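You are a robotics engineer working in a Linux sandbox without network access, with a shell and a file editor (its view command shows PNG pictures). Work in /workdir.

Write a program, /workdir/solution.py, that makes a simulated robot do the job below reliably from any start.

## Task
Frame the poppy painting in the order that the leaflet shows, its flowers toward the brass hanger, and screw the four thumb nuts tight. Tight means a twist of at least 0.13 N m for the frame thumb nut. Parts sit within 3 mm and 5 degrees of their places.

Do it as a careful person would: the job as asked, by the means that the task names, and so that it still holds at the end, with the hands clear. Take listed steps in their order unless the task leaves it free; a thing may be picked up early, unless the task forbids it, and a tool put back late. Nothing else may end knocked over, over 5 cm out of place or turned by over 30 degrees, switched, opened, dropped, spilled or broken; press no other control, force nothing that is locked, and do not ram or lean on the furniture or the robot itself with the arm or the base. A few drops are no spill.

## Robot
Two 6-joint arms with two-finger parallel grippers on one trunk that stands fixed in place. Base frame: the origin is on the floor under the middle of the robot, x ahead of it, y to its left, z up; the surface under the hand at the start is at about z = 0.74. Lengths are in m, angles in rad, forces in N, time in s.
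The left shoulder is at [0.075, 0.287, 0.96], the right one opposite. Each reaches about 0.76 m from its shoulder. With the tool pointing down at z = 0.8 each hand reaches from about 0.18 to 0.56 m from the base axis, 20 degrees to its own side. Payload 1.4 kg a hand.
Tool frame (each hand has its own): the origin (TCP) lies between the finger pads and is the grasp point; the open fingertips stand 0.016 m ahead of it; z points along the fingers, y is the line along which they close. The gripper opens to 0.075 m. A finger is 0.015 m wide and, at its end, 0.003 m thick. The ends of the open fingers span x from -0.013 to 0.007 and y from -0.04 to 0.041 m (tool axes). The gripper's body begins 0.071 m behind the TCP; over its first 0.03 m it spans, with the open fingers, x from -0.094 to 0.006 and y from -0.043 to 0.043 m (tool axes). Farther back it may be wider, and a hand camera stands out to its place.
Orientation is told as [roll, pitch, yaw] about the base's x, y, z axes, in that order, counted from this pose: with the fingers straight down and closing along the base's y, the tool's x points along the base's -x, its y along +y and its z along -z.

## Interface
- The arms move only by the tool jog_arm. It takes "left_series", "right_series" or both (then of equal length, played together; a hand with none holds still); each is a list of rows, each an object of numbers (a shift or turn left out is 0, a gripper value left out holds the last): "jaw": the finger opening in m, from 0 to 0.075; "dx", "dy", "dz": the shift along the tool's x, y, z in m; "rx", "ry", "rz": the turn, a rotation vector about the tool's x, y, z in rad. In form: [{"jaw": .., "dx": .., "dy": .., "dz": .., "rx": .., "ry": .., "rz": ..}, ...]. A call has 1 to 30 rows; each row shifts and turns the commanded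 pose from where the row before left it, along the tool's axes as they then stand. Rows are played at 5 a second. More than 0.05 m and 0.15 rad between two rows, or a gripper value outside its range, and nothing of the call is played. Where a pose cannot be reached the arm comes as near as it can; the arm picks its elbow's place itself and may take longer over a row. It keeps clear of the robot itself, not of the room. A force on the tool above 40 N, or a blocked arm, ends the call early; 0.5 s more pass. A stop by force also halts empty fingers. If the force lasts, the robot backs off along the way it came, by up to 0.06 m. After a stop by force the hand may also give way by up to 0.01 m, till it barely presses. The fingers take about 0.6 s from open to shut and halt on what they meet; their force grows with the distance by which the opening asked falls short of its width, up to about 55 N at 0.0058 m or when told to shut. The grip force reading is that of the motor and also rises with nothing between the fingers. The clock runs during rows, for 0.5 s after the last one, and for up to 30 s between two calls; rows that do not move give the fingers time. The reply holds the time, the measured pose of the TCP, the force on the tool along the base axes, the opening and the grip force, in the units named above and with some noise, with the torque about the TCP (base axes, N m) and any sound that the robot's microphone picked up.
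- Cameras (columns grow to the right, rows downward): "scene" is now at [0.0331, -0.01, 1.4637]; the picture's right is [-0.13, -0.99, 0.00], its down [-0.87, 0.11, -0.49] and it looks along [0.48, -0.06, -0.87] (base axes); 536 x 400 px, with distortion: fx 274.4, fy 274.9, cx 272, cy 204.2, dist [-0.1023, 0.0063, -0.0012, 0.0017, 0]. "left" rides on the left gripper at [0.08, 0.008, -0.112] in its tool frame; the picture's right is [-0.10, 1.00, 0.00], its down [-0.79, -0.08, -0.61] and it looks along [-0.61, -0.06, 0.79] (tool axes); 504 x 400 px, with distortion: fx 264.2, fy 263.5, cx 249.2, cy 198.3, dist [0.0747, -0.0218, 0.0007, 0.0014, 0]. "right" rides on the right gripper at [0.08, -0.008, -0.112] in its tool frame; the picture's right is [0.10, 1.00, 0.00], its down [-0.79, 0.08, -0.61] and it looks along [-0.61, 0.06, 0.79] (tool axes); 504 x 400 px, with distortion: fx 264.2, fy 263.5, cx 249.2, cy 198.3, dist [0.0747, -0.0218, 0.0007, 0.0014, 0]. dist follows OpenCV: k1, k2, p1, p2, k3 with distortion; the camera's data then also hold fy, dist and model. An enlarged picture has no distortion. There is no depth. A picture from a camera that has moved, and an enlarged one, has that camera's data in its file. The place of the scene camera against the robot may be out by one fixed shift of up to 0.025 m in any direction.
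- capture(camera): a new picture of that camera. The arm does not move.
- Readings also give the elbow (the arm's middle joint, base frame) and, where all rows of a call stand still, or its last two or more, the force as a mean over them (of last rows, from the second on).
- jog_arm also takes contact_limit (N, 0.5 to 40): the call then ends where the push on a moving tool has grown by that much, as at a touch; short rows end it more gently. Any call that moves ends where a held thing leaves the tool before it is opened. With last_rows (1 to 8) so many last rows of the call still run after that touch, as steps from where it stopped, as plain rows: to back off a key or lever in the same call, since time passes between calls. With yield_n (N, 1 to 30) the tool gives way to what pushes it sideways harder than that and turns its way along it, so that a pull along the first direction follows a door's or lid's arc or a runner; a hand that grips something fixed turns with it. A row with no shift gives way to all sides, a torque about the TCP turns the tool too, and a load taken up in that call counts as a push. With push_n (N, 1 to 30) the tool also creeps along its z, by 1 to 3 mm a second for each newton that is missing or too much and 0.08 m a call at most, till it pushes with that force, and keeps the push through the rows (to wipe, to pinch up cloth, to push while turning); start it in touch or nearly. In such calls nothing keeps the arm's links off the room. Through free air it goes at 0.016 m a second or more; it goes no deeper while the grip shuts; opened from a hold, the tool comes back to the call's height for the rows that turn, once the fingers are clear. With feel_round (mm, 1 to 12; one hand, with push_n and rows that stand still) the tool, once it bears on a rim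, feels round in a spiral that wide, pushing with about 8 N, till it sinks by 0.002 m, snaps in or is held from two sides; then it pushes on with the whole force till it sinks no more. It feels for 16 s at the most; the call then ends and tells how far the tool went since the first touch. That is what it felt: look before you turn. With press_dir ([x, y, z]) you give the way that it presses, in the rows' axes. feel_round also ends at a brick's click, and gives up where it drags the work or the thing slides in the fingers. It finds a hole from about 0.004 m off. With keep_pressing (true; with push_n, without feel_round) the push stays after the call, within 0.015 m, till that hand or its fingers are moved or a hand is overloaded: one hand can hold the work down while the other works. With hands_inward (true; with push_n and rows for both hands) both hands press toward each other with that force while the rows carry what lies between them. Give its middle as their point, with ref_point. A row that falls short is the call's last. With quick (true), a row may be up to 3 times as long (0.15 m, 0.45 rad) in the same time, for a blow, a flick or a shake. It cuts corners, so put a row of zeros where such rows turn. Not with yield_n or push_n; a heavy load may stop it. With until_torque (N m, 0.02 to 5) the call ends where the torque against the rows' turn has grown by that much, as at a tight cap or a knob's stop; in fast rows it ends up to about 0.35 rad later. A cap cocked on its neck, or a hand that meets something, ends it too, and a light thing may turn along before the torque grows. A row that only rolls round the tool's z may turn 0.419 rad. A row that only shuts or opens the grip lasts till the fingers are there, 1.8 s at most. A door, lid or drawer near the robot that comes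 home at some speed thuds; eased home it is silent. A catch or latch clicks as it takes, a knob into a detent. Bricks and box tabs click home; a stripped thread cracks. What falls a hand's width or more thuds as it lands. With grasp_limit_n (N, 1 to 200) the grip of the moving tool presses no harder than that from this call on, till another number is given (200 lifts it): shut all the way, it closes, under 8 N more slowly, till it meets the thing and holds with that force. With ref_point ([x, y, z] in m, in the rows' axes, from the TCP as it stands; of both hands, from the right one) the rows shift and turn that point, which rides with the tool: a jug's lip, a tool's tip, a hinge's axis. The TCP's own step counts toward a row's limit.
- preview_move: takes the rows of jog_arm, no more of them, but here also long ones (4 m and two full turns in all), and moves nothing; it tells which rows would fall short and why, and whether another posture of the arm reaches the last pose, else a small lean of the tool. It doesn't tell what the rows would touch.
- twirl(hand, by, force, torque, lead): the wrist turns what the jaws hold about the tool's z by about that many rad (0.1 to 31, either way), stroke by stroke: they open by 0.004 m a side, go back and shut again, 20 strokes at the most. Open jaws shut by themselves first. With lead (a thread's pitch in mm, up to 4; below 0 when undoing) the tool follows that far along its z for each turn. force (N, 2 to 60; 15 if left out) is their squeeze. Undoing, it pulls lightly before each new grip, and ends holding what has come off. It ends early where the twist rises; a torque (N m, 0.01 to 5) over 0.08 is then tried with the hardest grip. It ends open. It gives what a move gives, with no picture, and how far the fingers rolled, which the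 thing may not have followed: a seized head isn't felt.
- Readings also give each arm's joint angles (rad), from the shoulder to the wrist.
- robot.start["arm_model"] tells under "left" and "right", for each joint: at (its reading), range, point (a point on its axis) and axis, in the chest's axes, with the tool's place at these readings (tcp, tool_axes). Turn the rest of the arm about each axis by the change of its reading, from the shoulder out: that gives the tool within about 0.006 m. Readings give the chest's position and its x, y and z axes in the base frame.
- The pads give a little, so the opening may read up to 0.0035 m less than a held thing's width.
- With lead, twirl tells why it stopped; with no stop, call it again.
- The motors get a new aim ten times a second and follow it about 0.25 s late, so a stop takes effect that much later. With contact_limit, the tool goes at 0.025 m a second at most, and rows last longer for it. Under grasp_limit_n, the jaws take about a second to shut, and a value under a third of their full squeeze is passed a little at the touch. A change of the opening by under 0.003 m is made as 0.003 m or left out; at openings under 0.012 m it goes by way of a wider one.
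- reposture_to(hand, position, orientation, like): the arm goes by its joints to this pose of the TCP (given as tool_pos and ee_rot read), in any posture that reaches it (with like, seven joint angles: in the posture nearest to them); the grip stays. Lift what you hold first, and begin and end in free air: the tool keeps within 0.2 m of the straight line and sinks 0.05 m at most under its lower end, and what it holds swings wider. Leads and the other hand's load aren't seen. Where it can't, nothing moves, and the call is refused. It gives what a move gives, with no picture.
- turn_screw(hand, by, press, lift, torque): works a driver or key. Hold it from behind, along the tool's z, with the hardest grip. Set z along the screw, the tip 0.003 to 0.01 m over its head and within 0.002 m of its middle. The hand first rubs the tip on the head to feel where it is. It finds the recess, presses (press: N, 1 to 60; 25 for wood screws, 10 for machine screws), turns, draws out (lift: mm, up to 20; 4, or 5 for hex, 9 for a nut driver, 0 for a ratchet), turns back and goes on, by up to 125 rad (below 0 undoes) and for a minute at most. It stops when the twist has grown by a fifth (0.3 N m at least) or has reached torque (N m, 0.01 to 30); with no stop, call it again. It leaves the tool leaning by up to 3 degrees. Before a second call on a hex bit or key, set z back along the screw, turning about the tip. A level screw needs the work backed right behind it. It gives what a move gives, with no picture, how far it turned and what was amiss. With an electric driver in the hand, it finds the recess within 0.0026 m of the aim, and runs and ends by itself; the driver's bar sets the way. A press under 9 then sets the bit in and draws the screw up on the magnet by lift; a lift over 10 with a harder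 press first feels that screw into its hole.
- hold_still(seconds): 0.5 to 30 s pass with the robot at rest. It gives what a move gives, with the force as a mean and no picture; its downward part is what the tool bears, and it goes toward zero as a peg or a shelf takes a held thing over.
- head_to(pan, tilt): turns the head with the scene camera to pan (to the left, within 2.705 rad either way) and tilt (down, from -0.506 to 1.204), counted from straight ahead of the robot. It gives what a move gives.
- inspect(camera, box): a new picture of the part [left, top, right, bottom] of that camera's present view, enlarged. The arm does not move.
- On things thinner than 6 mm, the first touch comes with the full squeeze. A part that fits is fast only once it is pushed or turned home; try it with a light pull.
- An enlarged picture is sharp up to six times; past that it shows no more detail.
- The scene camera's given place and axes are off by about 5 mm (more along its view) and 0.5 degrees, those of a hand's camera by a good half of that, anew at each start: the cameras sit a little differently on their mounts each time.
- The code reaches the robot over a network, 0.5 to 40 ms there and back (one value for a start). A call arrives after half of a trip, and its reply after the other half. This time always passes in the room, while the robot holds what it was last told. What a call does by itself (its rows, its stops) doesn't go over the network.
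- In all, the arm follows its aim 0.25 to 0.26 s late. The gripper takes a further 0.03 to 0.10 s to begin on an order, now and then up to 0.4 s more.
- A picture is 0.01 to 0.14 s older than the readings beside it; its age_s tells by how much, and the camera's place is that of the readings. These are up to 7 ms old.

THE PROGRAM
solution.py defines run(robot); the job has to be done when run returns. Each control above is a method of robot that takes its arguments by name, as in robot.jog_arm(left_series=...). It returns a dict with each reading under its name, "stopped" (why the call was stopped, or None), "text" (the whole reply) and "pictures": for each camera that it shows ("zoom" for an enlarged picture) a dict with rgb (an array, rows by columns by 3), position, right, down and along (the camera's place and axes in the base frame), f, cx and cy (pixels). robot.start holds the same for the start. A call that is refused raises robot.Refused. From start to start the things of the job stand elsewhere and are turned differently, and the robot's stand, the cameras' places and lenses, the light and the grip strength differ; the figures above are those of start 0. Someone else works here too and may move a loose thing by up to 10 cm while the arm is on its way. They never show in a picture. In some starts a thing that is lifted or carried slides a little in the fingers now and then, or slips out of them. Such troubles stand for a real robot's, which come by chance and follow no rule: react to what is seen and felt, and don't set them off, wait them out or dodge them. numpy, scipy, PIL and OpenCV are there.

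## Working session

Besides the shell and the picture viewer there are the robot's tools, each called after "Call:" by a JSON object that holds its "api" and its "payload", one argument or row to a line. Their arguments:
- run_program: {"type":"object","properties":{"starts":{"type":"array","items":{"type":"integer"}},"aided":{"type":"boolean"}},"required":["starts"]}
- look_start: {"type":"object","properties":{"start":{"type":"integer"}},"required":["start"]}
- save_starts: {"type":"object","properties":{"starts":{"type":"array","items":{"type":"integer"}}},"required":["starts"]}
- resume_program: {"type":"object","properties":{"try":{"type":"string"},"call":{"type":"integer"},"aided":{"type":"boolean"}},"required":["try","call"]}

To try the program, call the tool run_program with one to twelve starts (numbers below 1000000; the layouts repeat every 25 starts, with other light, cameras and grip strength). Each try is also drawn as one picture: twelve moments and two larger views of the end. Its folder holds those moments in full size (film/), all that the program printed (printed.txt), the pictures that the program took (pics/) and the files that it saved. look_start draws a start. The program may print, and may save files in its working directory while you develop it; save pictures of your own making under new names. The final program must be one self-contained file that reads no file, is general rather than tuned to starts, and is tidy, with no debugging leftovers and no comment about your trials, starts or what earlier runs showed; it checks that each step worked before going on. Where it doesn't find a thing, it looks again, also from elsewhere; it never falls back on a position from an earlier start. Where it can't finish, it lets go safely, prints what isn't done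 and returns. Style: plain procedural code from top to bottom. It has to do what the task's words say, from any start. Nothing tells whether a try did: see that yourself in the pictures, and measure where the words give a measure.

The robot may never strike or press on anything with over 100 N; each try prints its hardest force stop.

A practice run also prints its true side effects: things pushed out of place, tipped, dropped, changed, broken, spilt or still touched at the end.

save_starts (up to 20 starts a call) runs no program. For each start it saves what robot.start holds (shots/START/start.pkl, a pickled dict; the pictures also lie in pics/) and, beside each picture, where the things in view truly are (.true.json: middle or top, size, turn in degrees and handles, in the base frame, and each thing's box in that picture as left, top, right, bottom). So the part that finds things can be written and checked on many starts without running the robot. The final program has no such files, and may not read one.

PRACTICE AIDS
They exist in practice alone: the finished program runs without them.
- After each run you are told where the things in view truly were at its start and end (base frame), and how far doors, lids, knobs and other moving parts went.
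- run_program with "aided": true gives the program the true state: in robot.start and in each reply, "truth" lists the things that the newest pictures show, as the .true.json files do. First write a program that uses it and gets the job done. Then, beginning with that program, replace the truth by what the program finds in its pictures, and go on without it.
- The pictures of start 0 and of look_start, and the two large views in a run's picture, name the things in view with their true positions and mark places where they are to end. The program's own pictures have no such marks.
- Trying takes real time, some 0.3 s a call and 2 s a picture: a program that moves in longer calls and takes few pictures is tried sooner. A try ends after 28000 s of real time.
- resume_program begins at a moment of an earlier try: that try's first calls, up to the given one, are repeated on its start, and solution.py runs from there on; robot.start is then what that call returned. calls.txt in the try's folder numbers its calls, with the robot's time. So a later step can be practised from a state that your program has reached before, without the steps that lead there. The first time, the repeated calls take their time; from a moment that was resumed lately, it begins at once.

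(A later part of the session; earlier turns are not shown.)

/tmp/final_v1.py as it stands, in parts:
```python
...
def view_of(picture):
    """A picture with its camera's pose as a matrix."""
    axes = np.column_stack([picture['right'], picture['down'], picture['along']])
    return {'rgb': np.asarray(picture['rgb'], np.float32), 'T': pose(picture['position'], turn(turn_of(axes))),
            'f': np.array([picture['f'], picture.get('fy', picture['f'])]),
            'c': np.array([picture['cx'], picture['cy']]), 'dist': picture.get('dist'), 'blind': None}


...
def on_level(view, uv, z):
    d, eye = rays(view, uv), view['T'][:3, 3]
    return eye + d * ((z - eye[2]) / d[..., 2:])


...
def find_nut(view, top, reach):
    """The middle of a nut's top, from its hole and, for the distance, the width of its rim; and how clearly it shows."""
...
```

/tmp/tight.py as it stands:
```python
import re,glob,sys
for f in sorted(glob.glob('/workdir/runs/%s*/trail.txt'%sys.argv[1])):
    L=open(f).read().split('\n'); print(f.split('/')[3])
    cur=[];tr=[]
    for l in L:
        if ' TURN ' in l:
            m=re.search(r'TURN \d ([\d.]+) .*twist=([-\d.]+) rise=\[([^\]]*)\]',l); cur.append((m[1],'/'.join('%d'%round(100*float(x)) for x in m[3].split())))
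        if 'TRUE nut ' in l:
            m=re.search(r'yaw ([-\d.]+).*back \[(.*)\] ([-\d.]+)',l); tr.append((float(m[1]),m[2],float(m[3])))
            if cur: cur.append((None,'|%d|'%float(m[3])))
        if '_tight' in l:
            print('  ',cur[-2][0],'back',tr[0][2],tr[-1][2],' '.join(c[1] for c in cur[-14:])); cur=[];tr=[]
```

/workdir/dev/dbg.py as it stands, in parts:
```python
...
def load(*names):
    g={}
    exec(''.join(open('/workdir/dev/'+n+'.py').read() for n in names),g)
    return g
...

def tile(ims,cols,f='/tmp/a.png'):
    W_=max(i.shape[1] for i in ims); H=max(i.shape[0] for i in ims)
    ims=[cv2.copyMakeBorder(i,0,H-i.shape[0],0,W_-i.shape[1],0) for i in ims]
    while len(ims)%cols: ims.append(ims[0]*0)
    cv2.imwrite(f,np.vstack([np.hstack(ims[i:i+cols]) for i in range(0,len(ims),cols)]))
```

Call:
{"api": "run_program", "payload": {
  "starts": [204,206,207,211],
  "aided": true
}}

```text
start 204: the program ran to its end; ended at 1709 s after 1147 calls; force stops 0; side effects: none; picture: runs/056_start204/film.png
truly, at the start (base frame, m): frame back middle [0.539, 0.132, 0.763], turned -91.0 degrees; poppy painting middle [0.524, -0.191, 0.755], turned -80.0 degrees; red window mount middle [0.353, 0.194, 0.755], turned -77.0 degrees; cream window mount middle [0.345, -0.209, 0.755], turned -79.0 degrees; gilt slip middle [0.348, -0.003, 0.755], turned -100.0 degrees; acrylic pane middle [0.349, 0.374, 0.755], turned -88.0 degrees; walnut frame middle [0.55, 0.343, 0.746], turned 174.0 degrees; frame thumb nut middle [0.335, -0.338, 0.746], turned 70.0 degrees; frame thumb nut middle [0.588, -0.058, 0.746], turned -7.0 degrees; frame thumb nut middle [0.567, -0.301, 0.746], turned 91.0 degrees; frame thumb nut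 middle [0.636, -0.067, 0.746], turned -155.0 degrees; sheet rest middle [0.353, 0.194, 0.747], turned -77.0 degrees; red tube middle [0.363, -0.439, 0.748], turned -5.0 degrees; white box right front ear middle [0.328, -0.551, 0.741], turned to -0.0 degrees (shut 90.0, open 0.0); sheet rest middle [0.349, 0.374, 0.747], turned -88.0 degrees; white box inner wall middle [0.433, -0.5, 0.741], turned to -0.0 degrees (shut 90.0, open 0.0)
truly, at the end (base frame, m): frame back middle [0.501, 0.089, 0.763], turned 39.0 degrees; poppy painting middle [0.509, 0.08, 0.749], turned 39.0 degrees; red window mount middle [0.509, 0.08, 0.752], turned 39.0 degrees; cream window mount middle [0.509, 0.08, 0.755], turned 39.0 degrees; gilt slip middle [0.509, 0.08, 0.758], turned 39.0 degrees; acrylic pane middle [0.509, 0.08, 0.761], turned 39.0 degrees; walnut frame middle [0.508, 0.08, 0.769], turned -141.0 degrees; frame thumb nut middle [0.533, 0.184, 0.782], turned -106.0 degrees; frame thumb nut middle [0.402, 0.077, 0.782], turned 2.0 degrees; frame thumb nut middle [0.615, 0.083, 0.782], turned -64.0 degrees; frame thumb nut middle [0.484, -0.024, 0.782], turned -169.0 degrees; sheet rest middle [0.349, 0.372, 0.747], turned -88.0 degrees; white box right front ear middle [0.328, -0.551, 0.741], turned to -0.0 degrees (shut 90.0, open 0.0); red tube middle [0.363, -0.439, 0.748], turned -5.0 degrees; sheet rest middle [0.353, 0.194, 0.747], turned -77.0 degrees; white box right side middle [0.328, -0.653, 0.741], turned to -0.0 degrees (shut 90.0, open 0.0)
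truly, parts that move: white box right front ear turns from 90 (shut) to 0 (open) degrees: -0 at the start, -0 to -0 on the way, -0 at the end; white box inner wall turns from 90 (shut) to 0 (open) degrees: -0 at the start, -0 to -0 on the way, -0 at the end; white box wall top turns from 90 (shut) to 0 (open) degrees: -0 at the start, -0 to -0 on the way, -0 at the end; white box right side turns from 90 (shut) to 0 (open) degrees: -0 at the start, -0 to -0 on the way, -0 at the end
The painting is framed and the four nuts are tight.

start 206: the program ran to its end; ended at 1546 s after 1051 calls; force stops 0; side effects: none; picture: runs/056_start206/film.png
truly, at the start (base frame, m): frame back middle [0.588, -0.055, 0.763], turned -91.0 degrees; poppy painting middle [0.591, -0.259, 0.755], turned -91.0 degrees; red window mount middle [0.372, 0.064, 0.755], turned -91.0 degrees; cream window mount middle [0.392, -0.316, 0.755], turned -83.0 degrees; gilt slip middle [0.415, -0.104, 0.755], turned -89.0 degrees; acrylic pane middle [0.402, 0.276, 0.755], turned -96.0 degrees; walnut frame middle [0.578, 0.265, 0.746], turned -75.0 degrees; frame thumb nut middle [0.677, -0.24, 0.746], turned -13.0 degrees; frame thumb nut middle [0.462, -0.444, 0.746], turned 116.0 degrees; frame thumb nut middle [0.489, -0.266, 0.746], turned 172.0 degrees; frame thumb nut middle [0.506, -0.461, 0.746], turned 26.0 degrees; sheet rest middle [0.372, 0.064, 0.747], turned -91.0 degrees; sheet rest middle [0.415, -0.104, 0.747], turned -89.0 degrees; sheet rest middle [0.392, -0.316, 0.747], turned -83.0 degrees; sheet rest middle [0.402, 0.276, 0.747], turned -96.0 degrees; sheet rest middle [0.591, -0.259, 0.747], turned -91.0 degrees
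truly, at the end (base frame, m): frame back middle [0.566, -0.033, 0.763], turned 142.0 degrees; poppy painting middle [0.574, -0.024, 0.749], turned 142.0 degrees; red window mount middle [0.574, -0.024, 0.752], turned 141.0 degrees; cream window mount middle [0.573, -0.024, 0.755], turned 142.0 degrees; gilt slip middle [0.574, -0.024, 0.758], turned 142.0 degrees; acrylic pane middle [0.574, -0.024, 0.761], turned 141.0 degrees; walnut frame middle [0.574, -0.024, 0.769], turned 142.0 degrees; frame thumb nut middle [0.467, -0.022, 0.782], turned -12.0 degrees; frame thumb nut middle [0.681, -0.025, 0.782], turned -114.0 degrees; frame thumb nut middle [0.548, 0.08, 0.782], turned 30.0 degrees; frame thumb nut middle [0.6, -0.127, 0.782], turned 179.0 degrees; sheet rest middle [0.402, 0.274, 0.747], turned -95.0 degrees; red tube middle [0.413, -0.539, 0.748], turned -5.0 degrees; white box right front ear middle [0.378, -0.652, 0.741], turned to -0.0 degrees (shut 90.0, open 0.0); sheet rest middle [0.392, -0.316, 0.747], turned -83.0 degrees; white box inner wall middle [0.483, -0.6, 0.741], turned to -0.0 degrees (shut 90.0, open 0.0)
truly, parts that move: white box right front ear turns from 90 (shut) to 0 (open) degrees: -0 at the start, -0 to -0 on the way, -0 at the end; white box inner wall turns from 90 (shut) to 0 (open) degrees: -0 at the start, -0 to -0 on the way, -0 at the end; white box wall top turns from 90 (shut) to 0 (open) degrees: -0 at the start, -0 to -0 on the way, -0 at the end
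The painting is framed and the four nuts are tight.

start 207: the program ran to its end; ended at 1550 s after 1024 calls; force stops 0; side effects: none; picture: runs/056_start207/film.png
truly, at the start (base frame, m): frame back middle [0.609, 0.085, 0.763], turned 78.0 degrees; poppy painting middle [0.649, -0.157, 0.755], turned -88.0 degrees; red window mount middle [0.431, 0.12, 0.755], turned -89.0 degrees; cream window mount middle [0.403, -0.257, 0.755], turned -90.0 degrees; gilt slip middle [0.392, -0.058, 0.755], turned -100.0 degrees; acrylic pane middle [0.435, 0.346, 0.755], turned -92.0 degrees; walnut frame middle [0.635, 0.348, 0.746], turned -124.0 degrees; frame thumb nut middle [0.747, -0.304, 0.746], turned -11.0 degrees; frame thumb nut middle [0.318, -0.287, 0.746], turned 138.0 degrees; frame thumb nut middle [0.559, -0.421, 0.746], turned -168.0 degrees; frame thumb nut middle [0.523, -0.254, 0.746], turned 37.0 degrees; sheet rest middle [0.431, 0.12, 0.747], turned -89.0 degrees; red tube middle [0.413, -0.489, 0.748], turned -5.0 degrees; sheet rest middle [0.435, 0.346, 0.747], turned -92.0 degrees; white box right front ear middle [0.378, -0.602, 0.741], turned to -0.0 degrees (shut 90.0, open 0.0); sheet rest middle [0.403, -0.257, 0.747], turned -90.0 degrees
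truly, at the end (base frame, m): frame back middle [0.562, -0.014, 0.763], turned -155.0 degrees; poppy painting middle [0.557, -0.004, 0.749], turned -155.0 degrees; red window mount middle [0.557, -0.004, 0.752], turned -155.0 degrees; cream window mount middle [0.557, -0.003, 0.755], turned -155.0 degrees; gilt slip middle [0.558, -0.004, 0.758], turned -155.0 degrees; acrylic pane middle [0.558, -0.004, 0.761], turned 25.0 degrees; walnut frame middle [0.556, -0.004, 0.769], turned 25.0 degrees; frame thumb nut middle [0.452, 0.019, 0.782], turned -9.0 degrees; frame thumb nut middle [0.661, -0.026, 0.782], turned -40.0 degrees; frame thumb nut middle [0.508, -0.098, 0.782], turned -158.0 degrees; frame thumb nut middle [0.606, 0.092, 0.782], turned -159.0 degrees; red tube middle [0.413, -0.489, 0.748], turned -5.0 degrees; sheet rest middle [0.435, 0.345, 0.747], turned -94.0 degrees; white box right front ear middle [0.378, -0.602, 0.741], turned to -0.0 degrees (shut 90.0, open 0.0); sheet rest middle [0.403, -0.257, 0.747], turned -90.0 degrees; white box right side middle [0.377, -0.704, 0.741], turned to -0.0 degrees (shut 90.0, open 0.0)
truly, parts that move: white box right front ear turns from 90 (shut) to 0 (open) degrees: -0 at the start, -0 to -0 on the way, -0 at the end; white box inner wall turns from 90 (shut) to 0 (open) degrees: -0 at the start, -0 to -0 on the way, -0 at the end; white box wall top turns from 90 (shut) to 0 (open) degrees: -0 at the start, -0 to -0 on the way, -0 at the end; white box right side turns from 90 (shut) to 0 (open) degrees: -0 at the start, -0 to -0 on the way, -0 at the end; white box left front ear turns from 90 (shut) to 0 (open) degrees: -0 at the start, -0 to -0 on the way, -0 at the end
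The painting is framed and the four nuts are tight.

start 211: the program ran to its end; ended at 1647 s after 1115 calls; force stops 0; side effects: none; picture: runs/056_start211/film.png
truly, at the start (base frame, m): frame back middle [0.591, -0.024, 0.763], turned 173.0 degrees; poppy painting middle [0.59, -0.314, 0.755], turned -96.0 degrees; red window mount middle [0.407, 0.052, 0.755], turned -91.0 degrees; cream window mount middle [0.393, -0.369, 0.755], turned -89.0 degrees; gilt slip middle [0.396, -0.176, 0.755], turned -85.0 degrees; acrylic pane middle [0.412, 0.225, 0.755], turned -89.0 degrees; walnut frame middle [0.59, 0.281, 0.746], turned -76.0 degrees; frame thumb nut middle [0.497, -0.369, 0.746], turned 129.0 degrees; frame thumb nut middle [0.514, -0.444, 0.746], turned -167.0 degrees; frame thumb nut middle [0.574, -0.2, 0.746], turned -55.0 degrees; frame thumb nut middle [0.71, -0.526, 0.746], turned -31.0 degrees; sheet rest middle [0.396, -0.176, 0.747], turned -85.0 degrees; sheet rest middle [0.407, 0.052, 0.747], turned -91.0 degrees; sheet rest middle [0.393, -0.369, 0.747], turned -89.0 degrees; sheet rest middle [0.412, 0.225, 0.747], turned -89.0 degrees; sheet rest middle [0.59, -0.314, 0.747], turned -96.0 degrees
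truly, at the end (base frame, m): frame back middle [0.551, -0.124, 0.763], turned 107.0 degrees; poppy painting middle [0.563, -0.121, 0.749], turned 107.0 degrees; red window mount middle [0.563, -0.12, 0.752], turned 107.0 degrees; cream window mount middle [0.563, -0.12, 0.755], turned 107.0 degrees; gilt slip middle [0.562, -0.12, 0.758], turned 107.0 degrees; acrylic pane middle [0.563, -0.12, 0.761], turned 107.0 degrees; walnut frame middle [0.563, -0.12, 0.769], turned 107.0 degrees; frame thumb nut middle [0.525, -0.221, 0.782], turned -102.0 degrees; frame thumb nut middle [0.65, -0.183, 0.782], turned -60.0 degrees; frame thumb nut middle [0.6, -0.021, 0.782], turned 119.0 degrees; frame thumb nut middle [0.476, -0.058, 0.782], turned -12.0 degrees; sheet rest middle [0.393, -0.369, 0.747], turned -89.0 degrees; sheet rest middle [0.412, 0.224, 0.747], turned -88.0 degrees; red tube middle [0.413, -0.588, 0.748], turned -5.0 degrees; white box right front ear middle [0.378, -0.701, 0.741], turned to -0.0 degrees (shut 90.0, open 0.0); white box inner wall middle [0.483, -0.649, 0.741], turned to -0.0 degrees (shut 90.0, open 0.0)
truly, parts that move: white box right front ear turns from 90 (shut) to 0 (open) degrees: -0 at the start, -0 to -0 on the way, -0 at the end; white box inner wall turns from 90 (shut) to 0 (open) degrees: -0 at the start, -0 to -0 on the way, -0 at the end; white box left front ear turns from 90 (shut) to 0 (open) degrees: -0 at the start, -0 to -0 on the way, -0 at the end; white box wall top turns from 90 (shut) to 0 (open) degrees: -0 at the start, -0 to -0 on the way, -0 at the end
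The painting is framed and the four nuts are tight.
```

```bash
cd /workdir/runs && python3 /tmp/tight.py 056; grep -h " jaw " 056_*/trail.txt | awk '$6==0.022 {print $5}' | sort | uniq -c | tr '\n' ';'; echo; for x in "204 478 493" "206 420 436" "207 628 666" "211 486 502"; do set -- $x; echo $1; awk -v a=$2 -v b=$3 '$1>=a && $1<=b {printf "%s:%s(%s) ", $1, substr($4,1,4), $2}' 055_start$1/calls.txt; echo; done
```

```text
056_start204
   6.10 back -132.0 -129.0 2 -2 2 3 -1 -6 1 -1 |-129| 5 7 24/14/10 35/23/24 |-129|
   6.28 back -129.0 -132.0 -1 0 -3 1 3 1 -1 6 6 14 17 |-132| 31/28/25 |-132|
   6.40 back 41.0 41.0 0 0 -2 -2 -1 -4 1 0 0 |41| 7 15 31/22/22 |41|
   6.13 back 41.0 39.0 2 0 2 -2 -4 1 -4 |39| 0 5 10 25/18/16 29/21/23 |39|
056_start206
   6.21 back -92.0 -93.0 0 0 2 -2 1 -3 4 4 |-93| 3 20/9/7 18/16/14 25/27/24 |-93|
   6.31 back 13.0 11.0 3 -4 0 -4 |11| -2 8 17/12/12 7 0 17/14/13 17/18/16 25/19/25 |11|
   6.19 back 11.0 11.0 -5 1 4 -5 -3 -1 1 -8 2 |11| 10 30/18/17 25/22/22 |11|
   6.24 back 141.0 142.0 0 -4 -3 -8 1 -4 -6 |142| 5 3 14 24/16/18 34/29/31 |142|
056_start207
   6.37 back 17.0 16.0 -3 -4 |16| -2 -2 -2 5 10 4 2 23/14/14 13 50/36/34 |16|
   6.31 back 16.0 18.0 -6 -4 3 1 |19| 4 6 10 -8 12 15 25/14/15 29/25/21 |18|
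   6.34 back -151.0 -155.0 4 -6 -4 |-154| 0 1 2 10 13 2 4 25/17/15 26/24/22 |-155|
   6.34 back -155.0 -155.0 -5 -4 -5 |-154| -1 1 1 5 1 7 10 20/18/15 32/26/27 |-155|
056_start211
   6.42 back -100.0 -106.0 |-106| 0 -2 -5 -1 0 1 9 13 13 24/21/16 26/18/21 29/26/21 |-106|
   6.26 back -2.0 1.0 4 0 0 -2 -5 -2 |1| 5 14 -1 15 19/19/13 26/25/26 |1|
   6.34 back 1.0 1.0 -5 4 1 |1| 1 -2 -5 0 5 9 -16 21/15/9 35/24/24 |1|
   6.34 back 103.0 107.0 2 -1 -2 |107| -2 -3 -3 1 6 2 -3 19/11/12 28/23/24 |107|
      1 0.0194;      7 0.0195;      4 0.0197;      3 0.0198;      9 0.02;     19 0.0201;      4 0.0202;      5 0.0203;      1 0.0204;     11 0.0205;      1 0.0206;      1 0.0207;     40 0.0208;      3 0.0209;     15 0.021;     17 0.0211;      1 0.0212;     45 0.0213;     22 0.0215;     10 0.0216;      1 0.0217;
204
478:jog_(775.9) 479:jog_(779.0) 480:jog_(781.7) 481:jog_(782.8) 482:jog_(784.7) 483:insp(784.7) 484:jog_(786.1) 485:jog_(790.0) 486:jog_(791.4) 487:jog_(792.9) 488:jog_(793.8) 489:jog_(800.8) 490:jog_(801.5) 491:repo(802.2) 492:head(803.2) 493:capt(803.2) 
206
420:insp(691.4) 421:insp(697.4) 422:insp(697.8) 423:insp(698.1) 424:jog_(707.5) 425:capt(707.5) 426:jog_(710.6) 427:capt(710.6) 428:jog_(712.1) 429:jog_(714.0) 430:jog_(715.3) 431:jog_(716.6) 432:jog_(718.1) 433:jog_(723.1) 434:repo(723.8) 435:head(724.8) 436:capt(724.8) 
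207
628:insp(1040.0) 629:insp(1040.4) 630:jog_(1050.9) 631:capt(1051.0) 632:jog_(1054.3) 633:capt(1054.3) 634:jog_(1055.8) 635:jog_(1058.3) 636:jog_(1064.9) 637:jog_(1065.6) 638:jog_(1067.0) 639:jog_(1068.5) 640:jog_(1074.7) 641:repo(1075.4) 642:head(1076.5) 643:capt(1076.5) 644:insp(1076.5) 645:insp(1076.5) 646:insp(1076.6) 647:insp(1076.6) 648:insp(1076.7) 649:insp(1076.7) 650:insp(1080.7) 651:insp(1081.1) 652:jog_(1086.6) 653:insp(1086.6) 654:jog_(1088.8) 655:insp(1088.9) 656:jog_(1089.9) 657:insp(1089.9) 658:jog_(1090.7) 659:jog_(1094.0) 660:jog_(1095.4) 661:jog_(1097.1) 662:jog_(1098.9) 663:jog_(1103.0) 664:repo(1103.8) 665:head(1104.8) 666:capt(1104.8) 
211
486:insp(802.7) 487:insp(803.1) 488:insp(803.4) 489:jog_(814.3) 490:capt(814.3) 491:jog_(817.5) 492:capt(817.5) 493:jog_(819.1) 494:jog_(821.3) 495:jog_(828.3) 496:jog_(831.3) 497:jog_(832.6) 498:jog_(834.1) 499:jog_(840.5) 500:repo(841.2) 501:head(842.2) 502:capt(842.2) 
```

```bash
cd /workdir/runs && cat > /tmp/pp.py <<'E'
import sys,glob,re
from PIL import Image, ImageDraw
# pp.py run call call ... : pictures taken at these calls
items=[]
for spec in sys.argv[1:]:
    run,calls=spec.split(':')
    L=[l.split() for l in open(f'/workdir/runs/{run}/calls.txt') if l[0].isdigit()]
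    pic=[int(l[0]) for l in L if l[3] in('capture','inspect')]
    files=sorted(f for f in glob.glob(f'/workdir/runs/{run}/pics/*.png') if not f.split('/')[-1].startswith('000'))
    for c in calls.split(','): items.append((f'{run} {c}',files[pic.index(int(c))]))
W,H=400,310
im=Image.new('RGB',(W*4,H*((len(items)+3)//4)))
for k,(t,f) in enumerate(items):
    a=Image.open(f).convert('RGB').resize((W,H),Image.LANCZOS); ImageDraw.Draw(a).text((4,4),t+' '+f.split('/')[-1],fill=(0,0,255)); im.paste(a,(k%4*W,k//4*H))
im.save('/tmp/a.png')
E
ls 055_start207/pics | sed -n 5,14p; for x in "204 465 503" "211 820 850" "211 299 325"; do set -- $x; echo $1; awk -v a=$2 -v b=$3 '$1>=a && $1<=b {printf "%s:%s(%s) ", $1, substr($4,1,4), $2}' 055_start$1/calls.txt; echo; done; python3 /tmp/pp.py 055_start207:653,655,657,666 055_start206:414,425,427,436 055_start204:483,493
```

```text
000_scene.json
000_scene.png
007_scene.json
007_scene.png
008_zoom.json
008_zoom.png
009_zoom.json
009_zoom.png
010_zoom.json
010_zoom.png
204
465:jog_(764.7) 466:insp(764.7) 467:jog_(766.9) 468:insp(766.9) 469:jog_(768.1) 470:insp(768.1) 471:jog_(769.3) 472:jog_(770.8) 473:insp(770.8) 474:jog_(772.9) 475:insp(772.9) 476:jog_(774.3) 477:insp(774.3) 478:jog_(775.9) 479:jog_(779.0) 480:jog_(781.7) 481:jog_(782.8) 482:jog_(784.7) 483:insp(784.7) 484:jog_(786.1) 485:jog_(790.0) 486:jog_(791.4) 487:jog_(792.9) 488:jog_(793.8) 489:jog_(800.8) 490:jog_(801.5) 491:repo(802.2) 492:head(803.2) 493:capt(803.2) 494:insp(803.3) 495:insp(803.3) 496:insp(803.3) 497:insp(803.4) 498:insp(803.4) 499:insp(803.4) 500:insp(808.2) 501:insp(808.9) 502:insp(809.3) 503:jog_(816.8) 
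211
820:head(1305.1) 821:capt(1305.1) 822:insp(1305.1) 823:insp(1305.1) 824:insp(1305.1) 825:insp(1305.2) 826:insp(1305.2) 827:insp(1305.2) 828:insp(1309.0) 829:jog_(1315.0) 830:insp(1315.0) 831:jog_(1317.2) 832:insp(1317.2) 833:jog_(1318.3) 834:insp(1318.3) 835:jog_(1319.2) 836:jog_(1322.0) 837:jog_(1323.5) 838:jog_(1327.0) 839:jog_(1329.8) 840:jog_(1330.7) 841:jog_(1331.6) 842:jog_(1332.5) 843:jog_(1333.5) 844:jog_(1334.4) 845:jog_(1335.7) 846:jog_(1337.2) 847:jog_(1341.0) 848:repo(1341.7) 849:head(1342.7) 850:capt(1342.7) 
211
299:head(550.8) 300:capt(550.8) 301:insp(550.8) 302:insp(550.8) 303:insp(550.9) 304:insp(550.9) 305:insp(550.9) 306:insp(550.9) 307:insp(555.6) 308:insp(555.9) 309:insp(556.3) 310:insp(556.6) 311:jog_(563.0) 312:insp(563.0) 313:jog_(565.2) 314:insp(565.2) 315:jog_(566.4) 316:insp(566.4) 317:jog_(567.4) 318:jog_(570.9) 319:jog_(572.2) 320:jog_(574.0) 321:jog_(575.7) 322:jog_(580.6) 323:repo(581.4) 324:head(582.4) 325:capt(582.4) 
```

View /tmp/a.png

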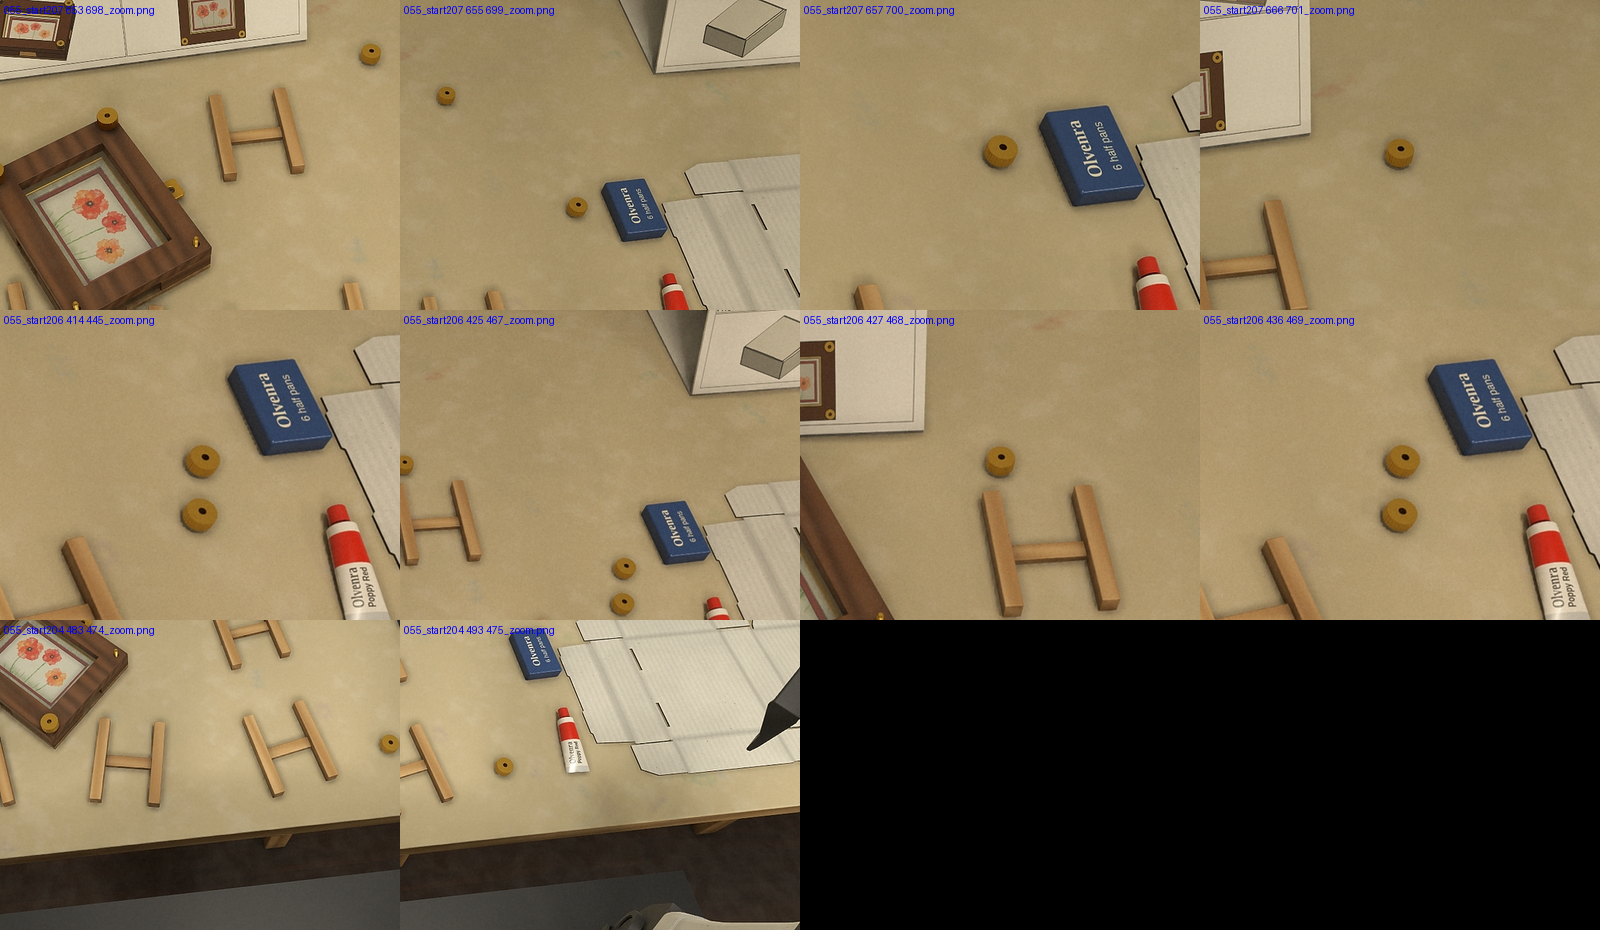

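```bash
cd /workdir/runs && ls 055_start207/pics | grep png | awk -F_ '$1>=625 && $1<=700' | tr '\n' ' '; echo; head -12 055_start207/calls.txt; ls 055_start207/pics | grep png | tail -5;  tail -3 055_start207/calls.txt; grep -c -E "capture|inspect" 055_start207/calls.txt; ls 055_start207/pics | grep -c png
```

```text
627_zoom.png 649_scene.png 650_zoom.png 651_zoom.png 652_zoom.png 653_zoom.png 654_zoom.png 655_zoom.png 656_zoom.png 657_zoom.png 659_right.png 661_right.png 671_scene.png 672_zoom.png 673_zoom.png 674_zoom.png 675_zoom.png 676_zoom.png 677_zoom.png 678_zoom.png 679_zoom.png 681_right.png 683_right.png 693_scene.png 694_zoom.png 695_zoom.png 696_zoom.png 697_zoom.png 698_zoom.png 699_zoom.png 700_zoom.png 
1 2.6 s jog_arm
2 3.3 s reposture_to
3 6.3 s jog_arm
4 7.0 s reposture_to
5 8.1 s head_to
6 8.2 s capture
7 8.2 s inspect
8 8.2 s inspect
9 8.3 s inspect
10 8.3 s inspect
11 8.3 s inspect
12 8.4 s inspect
973_zoom.png
979_zoom.png
985_zoom.png
991_zoom.png
998_zoom.png
994 1587.8 s jog_arm
995 1594.2 s jog_arm
996 1594.9 s reposture_to
312
315
```

```bash
cd /workdir/runs && sed -i "s/files=sorted(f for f in glob.glob(f'\/workdir\/runs\/{run}\/pics\/\*.png') if not f.split('\/')\[-1\].startswith('000'))/files=sorted((f for f in glob.glob(f'\/workdir\/runs\/{run}\/pics\/*.png') if not f.split('\/')[-1].startswith('000')),key=lambda f:int(f.split('\/')[-1].split('_')[0]))/" /tmp/pp.py && python3 /tmp/pp.py 055_start207:653,655,657,666 055_start206:414,425,427,436 055_start204:477,483,493 055_start211:312,314,316,325
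```

```text
(no output)
```

View /tmp/a.png

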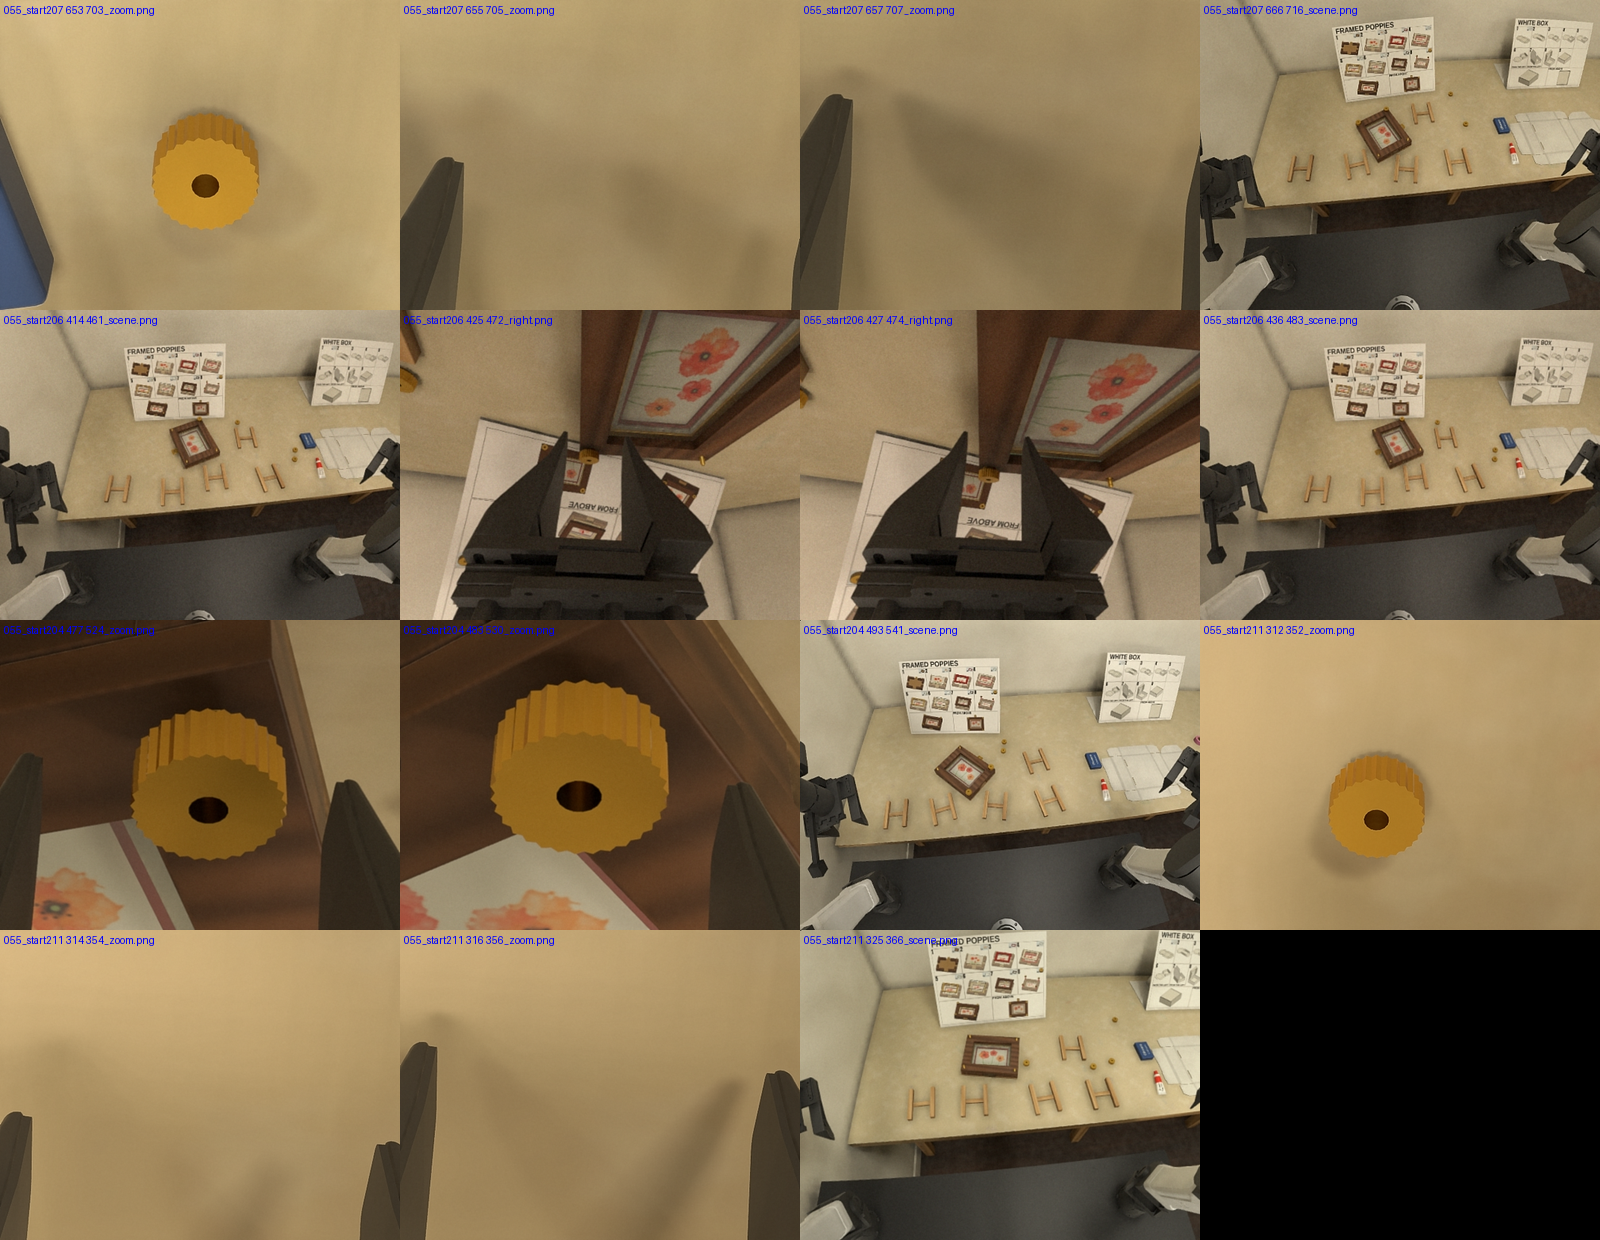

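```bash
cat > /workdir/solution.py <<'E'
def run(robot):
    s = robot.start
    print({k: s[k] for k in s if k.startswith('right_') and k not in ('right_elbow',)}, s['stopped'])
    print(s['text'][-400:])
    print([(t.get('name'), t.get('middle')) for t in s.get('truth', []) if isinstance(t, dict)][:14])
    r = robot.jog_arm(right_series=[{'jaw': 0.0}] * 4)
    print(r['right_gripper_width'], r['right_grip_force'], r['right_contact_force'])
E
```

```text
(no output)
```

Call:
{"api": "resume_program", "payload": {
  "try": "055_start204",
  "call": 485,
  "aided": true
}}

```text
start 204: the program ran to its end; ended at 791 s after 1 calls; force stops 0; side effects: fr nut0 is still touched; picture: runs/057_start204/film.png
truly, at the start (base frame, m): frame back middle [0.539, 0.132, 0.763], turned -91.0 degrees; poppy painting middle [0.524, -0.191, 0.755], turned -80.0 degrees; red window mount middle [0.353, 0.194, 0.755], turned -77.0 degrees; cream window mount middle [0.345, -0.209, 0.755], turned -79.0 degrees; gilt slip middle [0.348, -0.003, 0.755], turned -100.0 degrees; acrylic pane middle [0.349, 0.374, 0.755], turned -88.0 degrees; walnut frame middle [0.55, 0.343, 0.746], turned 174.0 degrees; frame thumb nut middle [0.335, -0.338, 0.746], turned 70.0 degrees; frame thumb nut middle [0.588, -0.058, 0.746], turned -7.0 degrees; frame thumb nut middle [0.567, -0.301, 0.746], turned 91.0 degrees; frame thumb nut middle [0.636, -0.067, 0.746], turned -155.0 degrees; sheet rest middle [0.353, 0.194, 0.747], turned -77.0 degrees; red tube middle [0.363, -0.439, 0.748], turned -5.0 degrees; white box right front ear middle [0.328, -0.551, 0.741], turned to -0.0 degrees (shut 90.0, open 0.0); sheet rest middle [0.349, 0.374, 0.747], turned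 -88.0 degrees; white box inner wall middle [0.433, -0.5, 0.741], turned to -0.0 degrees (shut 90.0, open 0.0)
truly, at the end (base frame, m): frame back middle [0.505, 0.099, 0.763], turned -133.0 degrees; poppy painting middle [0.497, 0.107, 0.749], turned -133.0 degrees; red window mount middle [0.497, 0.107, 0.752], turned -133.0 degrees; cream window mount middle [0.496, 0.108, 0.755], turned -133.0 degrees; gilt slip middle [0.497, 0.107, 0.758], turned -133.0 degrees; acrylic pane middle [0.497, 0.107, 0.761], turned -133.0 degrees; walnut frame middle [0.495, 0.107, 0.769], turned 47.0 degrees; frame thumb nut middle [0.485, 0.001, 0.786], turned -65.0 degrees; frame thumb nut middle [0.588, -0.058, 0.746], turned -7.0 degrees; frame thumb nut middle [0.391, 0.09, 0.782], turned 116.0 degrees; frame thumb nut middle [0.636, -0.067, 0.746], turned -155.0 degrees; sheet rest middle [0.348, -0.003, 0.747], turned -100.0 degrees; sheet rest middle [0.524, -0.191, 0.747], turned -81.0 degrees; sheet rest middle [0.353, 0.194, 0.747], turned -77.0 degrees; sheet rest middle [0.345, -0.209, 0.747], turned -79.0 degrees; sheet rest middle [0.349, 0.373, 0.747], turned -88.0 degrees
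truly, parts that move: white box right front ear turns from 90 (shut) to 0 (open) degrees: -0 at the start, -0 to -0 on the way, -0 at the end; white box inner wall turns from 90 (shut) to 0 (open) degrees: -0 at the start, -0 to -0 on the way, -0 at the end; white box wall top turns from 90 (shut) to 0 (open) degrees: -0 at the start, -0 to -0 on the way, -0 at the end; white box right side turns from 90 (shut) to 0 (open) degrees: -0 at the start, -0 to -0 on the way, -0 at the end
{'right_tool_pos': [0.4864, -0.004, 0.8114], 'right_ee_rot': [0.007, -0.265, 1.962], 'right_contact_force': [5.4, 3.8, 2.8], 'right_mean force': [-1.91, -0.89, 0.83], 'right_moment': [-0.13, 0.03, -0.01], 'right_gripper_width': 0.0006, 'right_grip_force': 0.0, 'right_joint angles': [0.604, 1.183, 0.0, 0.639, 1.271, 1.311, -1.351]} None
 0.83]
right_moment: [-0.13, 0.03, -0.01]
right_gripper_width: 0.0006
right_grip_force: 0.0
right_joint angles: [0.604, 1.183, 0.0, 0.639, 1.271, 1.311, -1.351]
right_elbow: [0.2779, -0.1501, 1.06]
right joints allow a turn about the tool's z of: [0.175, -0.698]
chest position: [-0.0001, -0.0001, 0.9599]
chest axes: [[1.0, 0.0, 0.0], [0.0, 1.0, 0.0], [0.0, 0.0, 1.0]]
head pan, tilt: [-0.099, 1.04]
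[('frame back', None), ('poppy painting', None), ('red window mount', None), ('cream window mount', None), ('gilt slip', None), ('acrylic pane', None), ('walnut frame', None), ('frame thumb nut', None), ('frame thumb nut', None), ('frame thumb nut', None), ('frame thumb nut', None), ('sheet rest', None), ('sheet rest', None), ('sheet rest', None)]
0.0006 0.1 [5.1, 3.9, 2.5]
```

Call:
{"api": "resume_program", "payload": {
  "try": "055_start206",
  "call": 429,
  "aided": true
}}

```text
start 206: the program ran to its end; ended at 715 s after 1 calls; force stops 0; side effects: fr front is still touched; picture: runs/058_start206/film.png
truly, at the start (base frame, m): frame back middle [0.588, -0.055, 0.763], turned -91.0 degrees; poppy painting middle [0.591, -0.259, 0.755], turned -91.0 degrees; red window mount middle [0.372, 0.064, 0.755], turned -91.0 degrees; cream window mount middle [0.392, -0.316, 0.755], turned -83.0 degrees; gilt slip middle [0.415, -0.104, 0.755], turned -89.0 degrees; acrylic pane middle [0.402, 0.276, 0.755], turned -96.0 degrees; walnut frame middle [0.578, 0.265, 0.746], turned -75.0 degrees; frame thumb nut middle [0.677, -0.24, 0.746], turned -13.0 degrees; frame thumb nut middle [0.462, -0.444, 0.746], turned 116.0 degrees; frame thumb nut middle [0.489, -0.266, 0.746], turned 172.0 degrees; frame thumb nut middle [0.506, -0.461, 0.746], turned 26.0 degrees; sheet rest middle [0.372, 0.064, 0.747], turned -91.0 degrees; sheet rest middle [0.415, -0.104, 0.747], turned -89.0 degrees; sheet rest middle [0.392, -0.316, 0.747], turned -83.0 degrees; sheet rest middle [0.402, 0.276, 0.747], turned -96.0 degrees; sheet rest middle [0.591, -0.259, 0.747], turned -91.0 degrees
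truly, at the end (base frame, m): frame back middle [0.573, -0.019, 0.763], turned 19.0 degrees; poppy painting middle [0.577, -0.031, 0.749], turned 19.0 degrees; red window mount middle [0.577, -0.031, 0.752], turned 18.0 degrees; cream window mount middle [0.577, -0.03, 0.755], turned 19.0 degrees; gilt slip middle [0.577, -0.031, 0.758], turned 19.0 degrees; acrylic pane middle [0.577, -0.03, 0.761], turned 19.0 degrees; walnut frame middle [0.577, -0.031, 0.769], turned 19.0 degrees; frame thumb nut middle [0.677, -0.24, 0.746], turned -13.0 degrees; frame thumb nut middle [0.679, -0.065, 0.782], turned -94.0 degrees; sheet rest middle [0.591, -0.261, 0.747], turned -91.0 degrees; sheet rest middle [0.415, -0.104, 0.747], turned -89.0 degrees; framing leaflet middle [0.824, 0.02, 0.873], turned -93.0 degrees; sheet rest middle [0.372, 0.064, 0.747], turned -91.0 degrees; sheet rest middle [0.392, -0.316, 0.747], turned -83.0 degrees; sheet rest middle [0.402, 0.276, 0.747], turned -95.0 degrees; blue tin middle [0.548, -0.535, 0.749], turned 2.0 degrees
truly, parts that move: white box right front ear turns from 90 (shut) to 0 (open) degrees: -0 at the start, -0 to -0 on the way, -0 at the end; white box inner wall turns from 90 (shut) to 0 (open) degrees: -0 at the start, -0 to -0 on the way, -0 at the end
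{'right_tool_pos': [0.5853, -0.093, 0.7782], 'right_ee_rot': [0.072, -0.474, 0.224], 'right_contact_force': [0.4, -0.5, 1.4], 'right_mean force': [-0.13, -0.56, 1.41], 'right_moment': [-0.11, 0.04, -0.01], 'right_gripper_width': 0.0273, 'right_grip_force': 40.9, 'right_joint angles': [0.365, 1.07, 0.0, 1.044, 0.546, 1.566, 0.126]} None
0.56, 1.41]
right_moment: [-0.11, 0.04, -0.01]
right_gripper_width: 0.0273
right_grip_force: 40.9
right_joint angles: [0.365, 1.07, 0.0, 1.044, 0.546, 1.566, 0.126]
right_elbow: [0.2949, -0.21, 1.087]
right joints allow a turn about the tool's z of: [1.92, -2.269]
chest position: [0.0001, -0.0002, 0.96]
chest axes: [[1.0, 0.0, 0.0], [0.0, 1.0, 0.0], [0.0, 0.0, 1.0]]
head pan, tilt: [-0.099, 1.038]
[('frame back', None), ('poppy painting', None), ('red window mount', None), ('cream window mount', None), ('gilt slip', None), ('acrylic pane', None), ('walnut frame', None), ('frame thumb nut', None), ('frame thumb nut', None), ('frame thumb nut', None), ('frame thumb nut', None), ('sheet rest', None), ('sheet rest', None), ('framing leaflet', None)]
0.0273 39.6 [-1.4, -0.6, 1.8]
```

```bash
cp /tmp/final_v1.py /workdir/solution.py; cd /workdir/dev && cat > /tmp/t.py <<'E'
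import json,glob,sys
from PIL import Image
exec(open('/tmp/final_v1.py').read())
for n in (513,515,517,520,522,524,530):
    f=f'/workdir/runs/055_start204/pics/{n}_zoom'
    j=json.load(open(f+'.json')); j['rgb']=np.array(Image.open(f+'.png').convert('RGB'))
    v=view_of(j)
    # rough: yellow blob
    r,g,b=np.moveaxis(np.log(v['rgb']+6),-1,0)
    m=((g-b)>1.0)&(g>4.4)
    m=cv2.morphologyEx(m.astype(np.uint8),cv2.MORPH_OPEN,np.ones((9,9)))
    ys,xs=np.nonzero(m); uv=np.array([xs.mean(),ys.mean()+15])
    out=[]
    for z in (0.790,0.795,0.80,0.805):
        top=on_level(v,uv,z)
        seen,cl=find_nut(v,find_nut(v,top,0.008)[0],0.004)
        out.append((np.round(seen*1000,1).tolist(),round(float(cl),2)))
    print(n,np.round(v['T'][:3,3]*1000,1),out)
E
python3 /tmp/t.py; grep -h "nut seen" ../runs/056_*/trail.txt | python3 -c "
import sys,re,numpy as np
a=np.array([[float(x) for x in re.search(r'seen \[(.*?)\]',l)[1].split()] for l in sys.stdin]); print(len(a), np.percentile(np.abs(a),[50,90,97,99,100],axis=0))"
```

```text
513 [373.4 -20.2 956. ] [([480.8, 2.5, 794.2], 0.93), ([480.8, 2.5, 794.2], 0.93), ([480.8, 2.5, 794.1], 0.93), ([480.8, 2.5, 794.2], 0.93)]
515 [379.1 -15.  904.4] [([480.3, 4.6, 793.9], 0.9), ([480.3, 4.6, 793.9], 0.9), ([480.3, 4.6, 793.9], 0.9), ([480.3, 4.6, 793.9], 0.9)]
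517 [374.1 -18.5 883.1] [([480.9, 3.7, 794.3], 0.93), ([480.9, 3.7, 794.3], 0.93), ([480.9, 3.7, 794.3], 0.93), ([480.9, 3.7, 794.3], 0.93)]
520 [406.7  77.6 897.9] [([482.8, 5.5, 793.6], 0.94), ([482.8, 5.5, 793.6], 0.94), ([482.8, 5.5, 793.6], 0.94), ([482.8, 5.6, 793.6], 0.94)]
522 [440.8 -96.9 898.3] [([480.1, -1.8, 795.1], 0.92), ([480.1, -1.8, 795.1], 0.93), ([480.1, -1.8, 795.1], 0.93), ([480.1, -1.8, 795.1], 0.93)]
524 [535.7 -99.6 895.7] [([482.4, -5.1, 794.0], 0.93), ([482.4, -5.1, 794.0], 0.93), ([482.4, -5.1, 794.0], 0.92), ([482.4, -5.1, 794.0], 0.93)]
530 [ 502.6 -108.2  896.2] [([482.2, -4.8, 795.1], 0.87), ([482.2, -4.8, 795.1], 0.87), ([482.2, -4.8, 795.1], 0.88), ([482.2, -4.8, 795.1], 0.88)]
356 [[ 0.7     0.51    0.395 ]
 [ 2.6     1.9     1.615 ]
 [ 4.0035  3.0135  3.2825]
 [ 4.2635  3.475   4.307 ]
 [15.61    4.16    4.73  ]]
```

```bash
cat > /workdir/solution.py <<'E'
def run(robot):
    s = robot.start
    print({k: s[k] for k in s if k.startswith('right_') and k not in ('right_elbow',)}, s['stopped'])
    print(s['text'][:700])
E
```

```text
(no output)
```

Call:
{"api": "resume_program", "payload": {
  "try": "055_start204",
  "call": 484
}}

```text
start 204: the program ran to its end; ended at 786 s after 0 calls; force stops 0; side effects: none; picture: runs/059_start204/film.png
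truly, at the start (base frame, m): frame back middle [0.539, 0.132, 0.763], turned -91.0 degrees; poppy painting middle [0.524, -0.191, 0.755], turned -80.0 degrees; red window mount middle [0.353, 0.194, 0.755], turned -77.0 degrees; cream window mount middle [0.345, -0.209, 0.755], turned -79.0 degrees; gilt slip middle [0.348, -0.003, 0.755], turned -100.0 degrees; acrylic pane middle [0.349, 0.374, 0.755], turned -88.0 degrees; walnut frame middle [0.55, 0.343, 0.746], turned 174.0 degrees; frame thumb nut middle [0.335, -0.338, 0.746], turned 70.0 degrees; frame thumb nut middle [0.588, -0.058, 0.746], turned -7.0 degrees; frame thumb nut middle [0.567, -0.301, 0.746], turned 91.0 degrees; frame thumb nut middle [0.636, -0.067, 0.746], turned -155.0 degrees; sheet rest middle [0.353, 0.194, 0.747], turned -77.0 degrees; red tube middle [0.363, -0.439, 0.748], turned -5.0 degrees; white box right front ear middle [0.328, -0.551, 0.741], turned to -0.0 degrees (shut 90.0, open 0.0); sheet rest middle [0.349, 0.374, 0.747], turned -88.0 degrees; white box inner wall middle [0.433, -0.5, 0.741], turned to -0.0 degrees (shut 90.0, open 0.0)
truly, at the end (base frame, m): frame back middle [0.505, 0.099, 0.763], turned -133.0 degrees; poppy painting middle [0.497, 0.107, 0.749], turned -133.0 degrees; red window mount middle [0.497, 0.107, 0.752], turned -133.0 degrees; cream window mount middle [0.496, 0.108, 0.755], turned -133.0 degrees; gilt slip middle [0.497, 0.107, 0.758], turned -133.0 degrees; acrylic pane middle [0.497, 0.107, 0.761], turned -133.0 degrees; walnut frame middle [0.495, 0.107, 0.769], turned 47.0 degrees; frame thumb nut middle [0.485, 0.001, 0.786], turned -66.0 degrees; frame thumb nut middle [0.588, -0.058, 0.746], turned -7.0 degrees; frame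 thumb nut middle [0.391, 0.09, 0.782], turned 116.0 degrees; frame thumb nut middle [0.636, -0.067, 0.746], turned -155.0 degrees; sheet rest middle [0.348, -0.003, 0.747], turned -100.0 degrees; sheet rest middle [0.524, -0.191, 0.747], turned -81.0 degrees; sheet rest middle [0.353, 0.194, 0.747], turned -77.0 degrees; sheet rest middle [0.345, -0.209, 0.747], turned -79.0 degrees; sheet rest middle [0.349, 0.373, 0.747], turned -88.0 degrees
truly, parts that move: white box right front ear turns from 90 (shut) to 0 (open) degrees: -0 at the start, -0 to -0 on the way, -0 at the end; white box inner wall turns from 90 (shut) to 0 (open) degrees: -0 at the start, -0 to -0 on the way, -0 at the end; white box wall top turns from 90 (shut) to 0 (open) degrees: -0 at the start, -0 to -0 on the way, -0 at the end; white box right side turns from 90 (shut) to 0 (open) degrees: -0 at the start, -0 to -0 on the way, -0 at the end
{'right_tool_pos': [0.486, -0.0042, 0.8104], 'right_ee_rot': [0.005, -0.262, 1.958], 'right_contact_force': [-3.4, -1.0, 0.3], 'right_moment': [-0.02, -0.05, -0.06], 'right_gripper_width': 0.0399, 'right_grip_force': 0.1, 'right_joint angles': [0.606, 1.171, 0.0, 0.665, 1.251, 1.314, -1.347]} None
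clock: 786.1
left_tool_pos: [0.2122, 0.3516, 0.9989]
left_ee_rot: [0.006, -0.194, 0.366]
left_contact_force: [0.4, 0.1, 0.6]
left_moment: [0.01, 0.01, -0.01]
left_gripper_width: 0.0746
left_grip_force: 0.1
left_joint angles: [-0.325, -0.435, 0.0, 2.07, 1.311, 1.585, 0.042]
left_elbow: [-0.0261, 0.2711, 1.2002]
right_tool_pos: [0.486, -0.0042, 0.8104]
right_ee_rot: [0.005, -0.262, 1.958]
right_contact_force: [-3.4, -1.0, 0.3]
right_moment: [-0.02, -0.05, -0.06]
right_gripper_width: 0.0399
right_grip_force: 0.1
right_joint angles: [0.606, 1.171, 0.0, 0.665, 1.251, 1.314, -1.347]
right_elbow: [0.2759, -0.1501, 1.0629]
right joints allow a turn about the tool's z of: [0.175, -0.698]
chest positi
```

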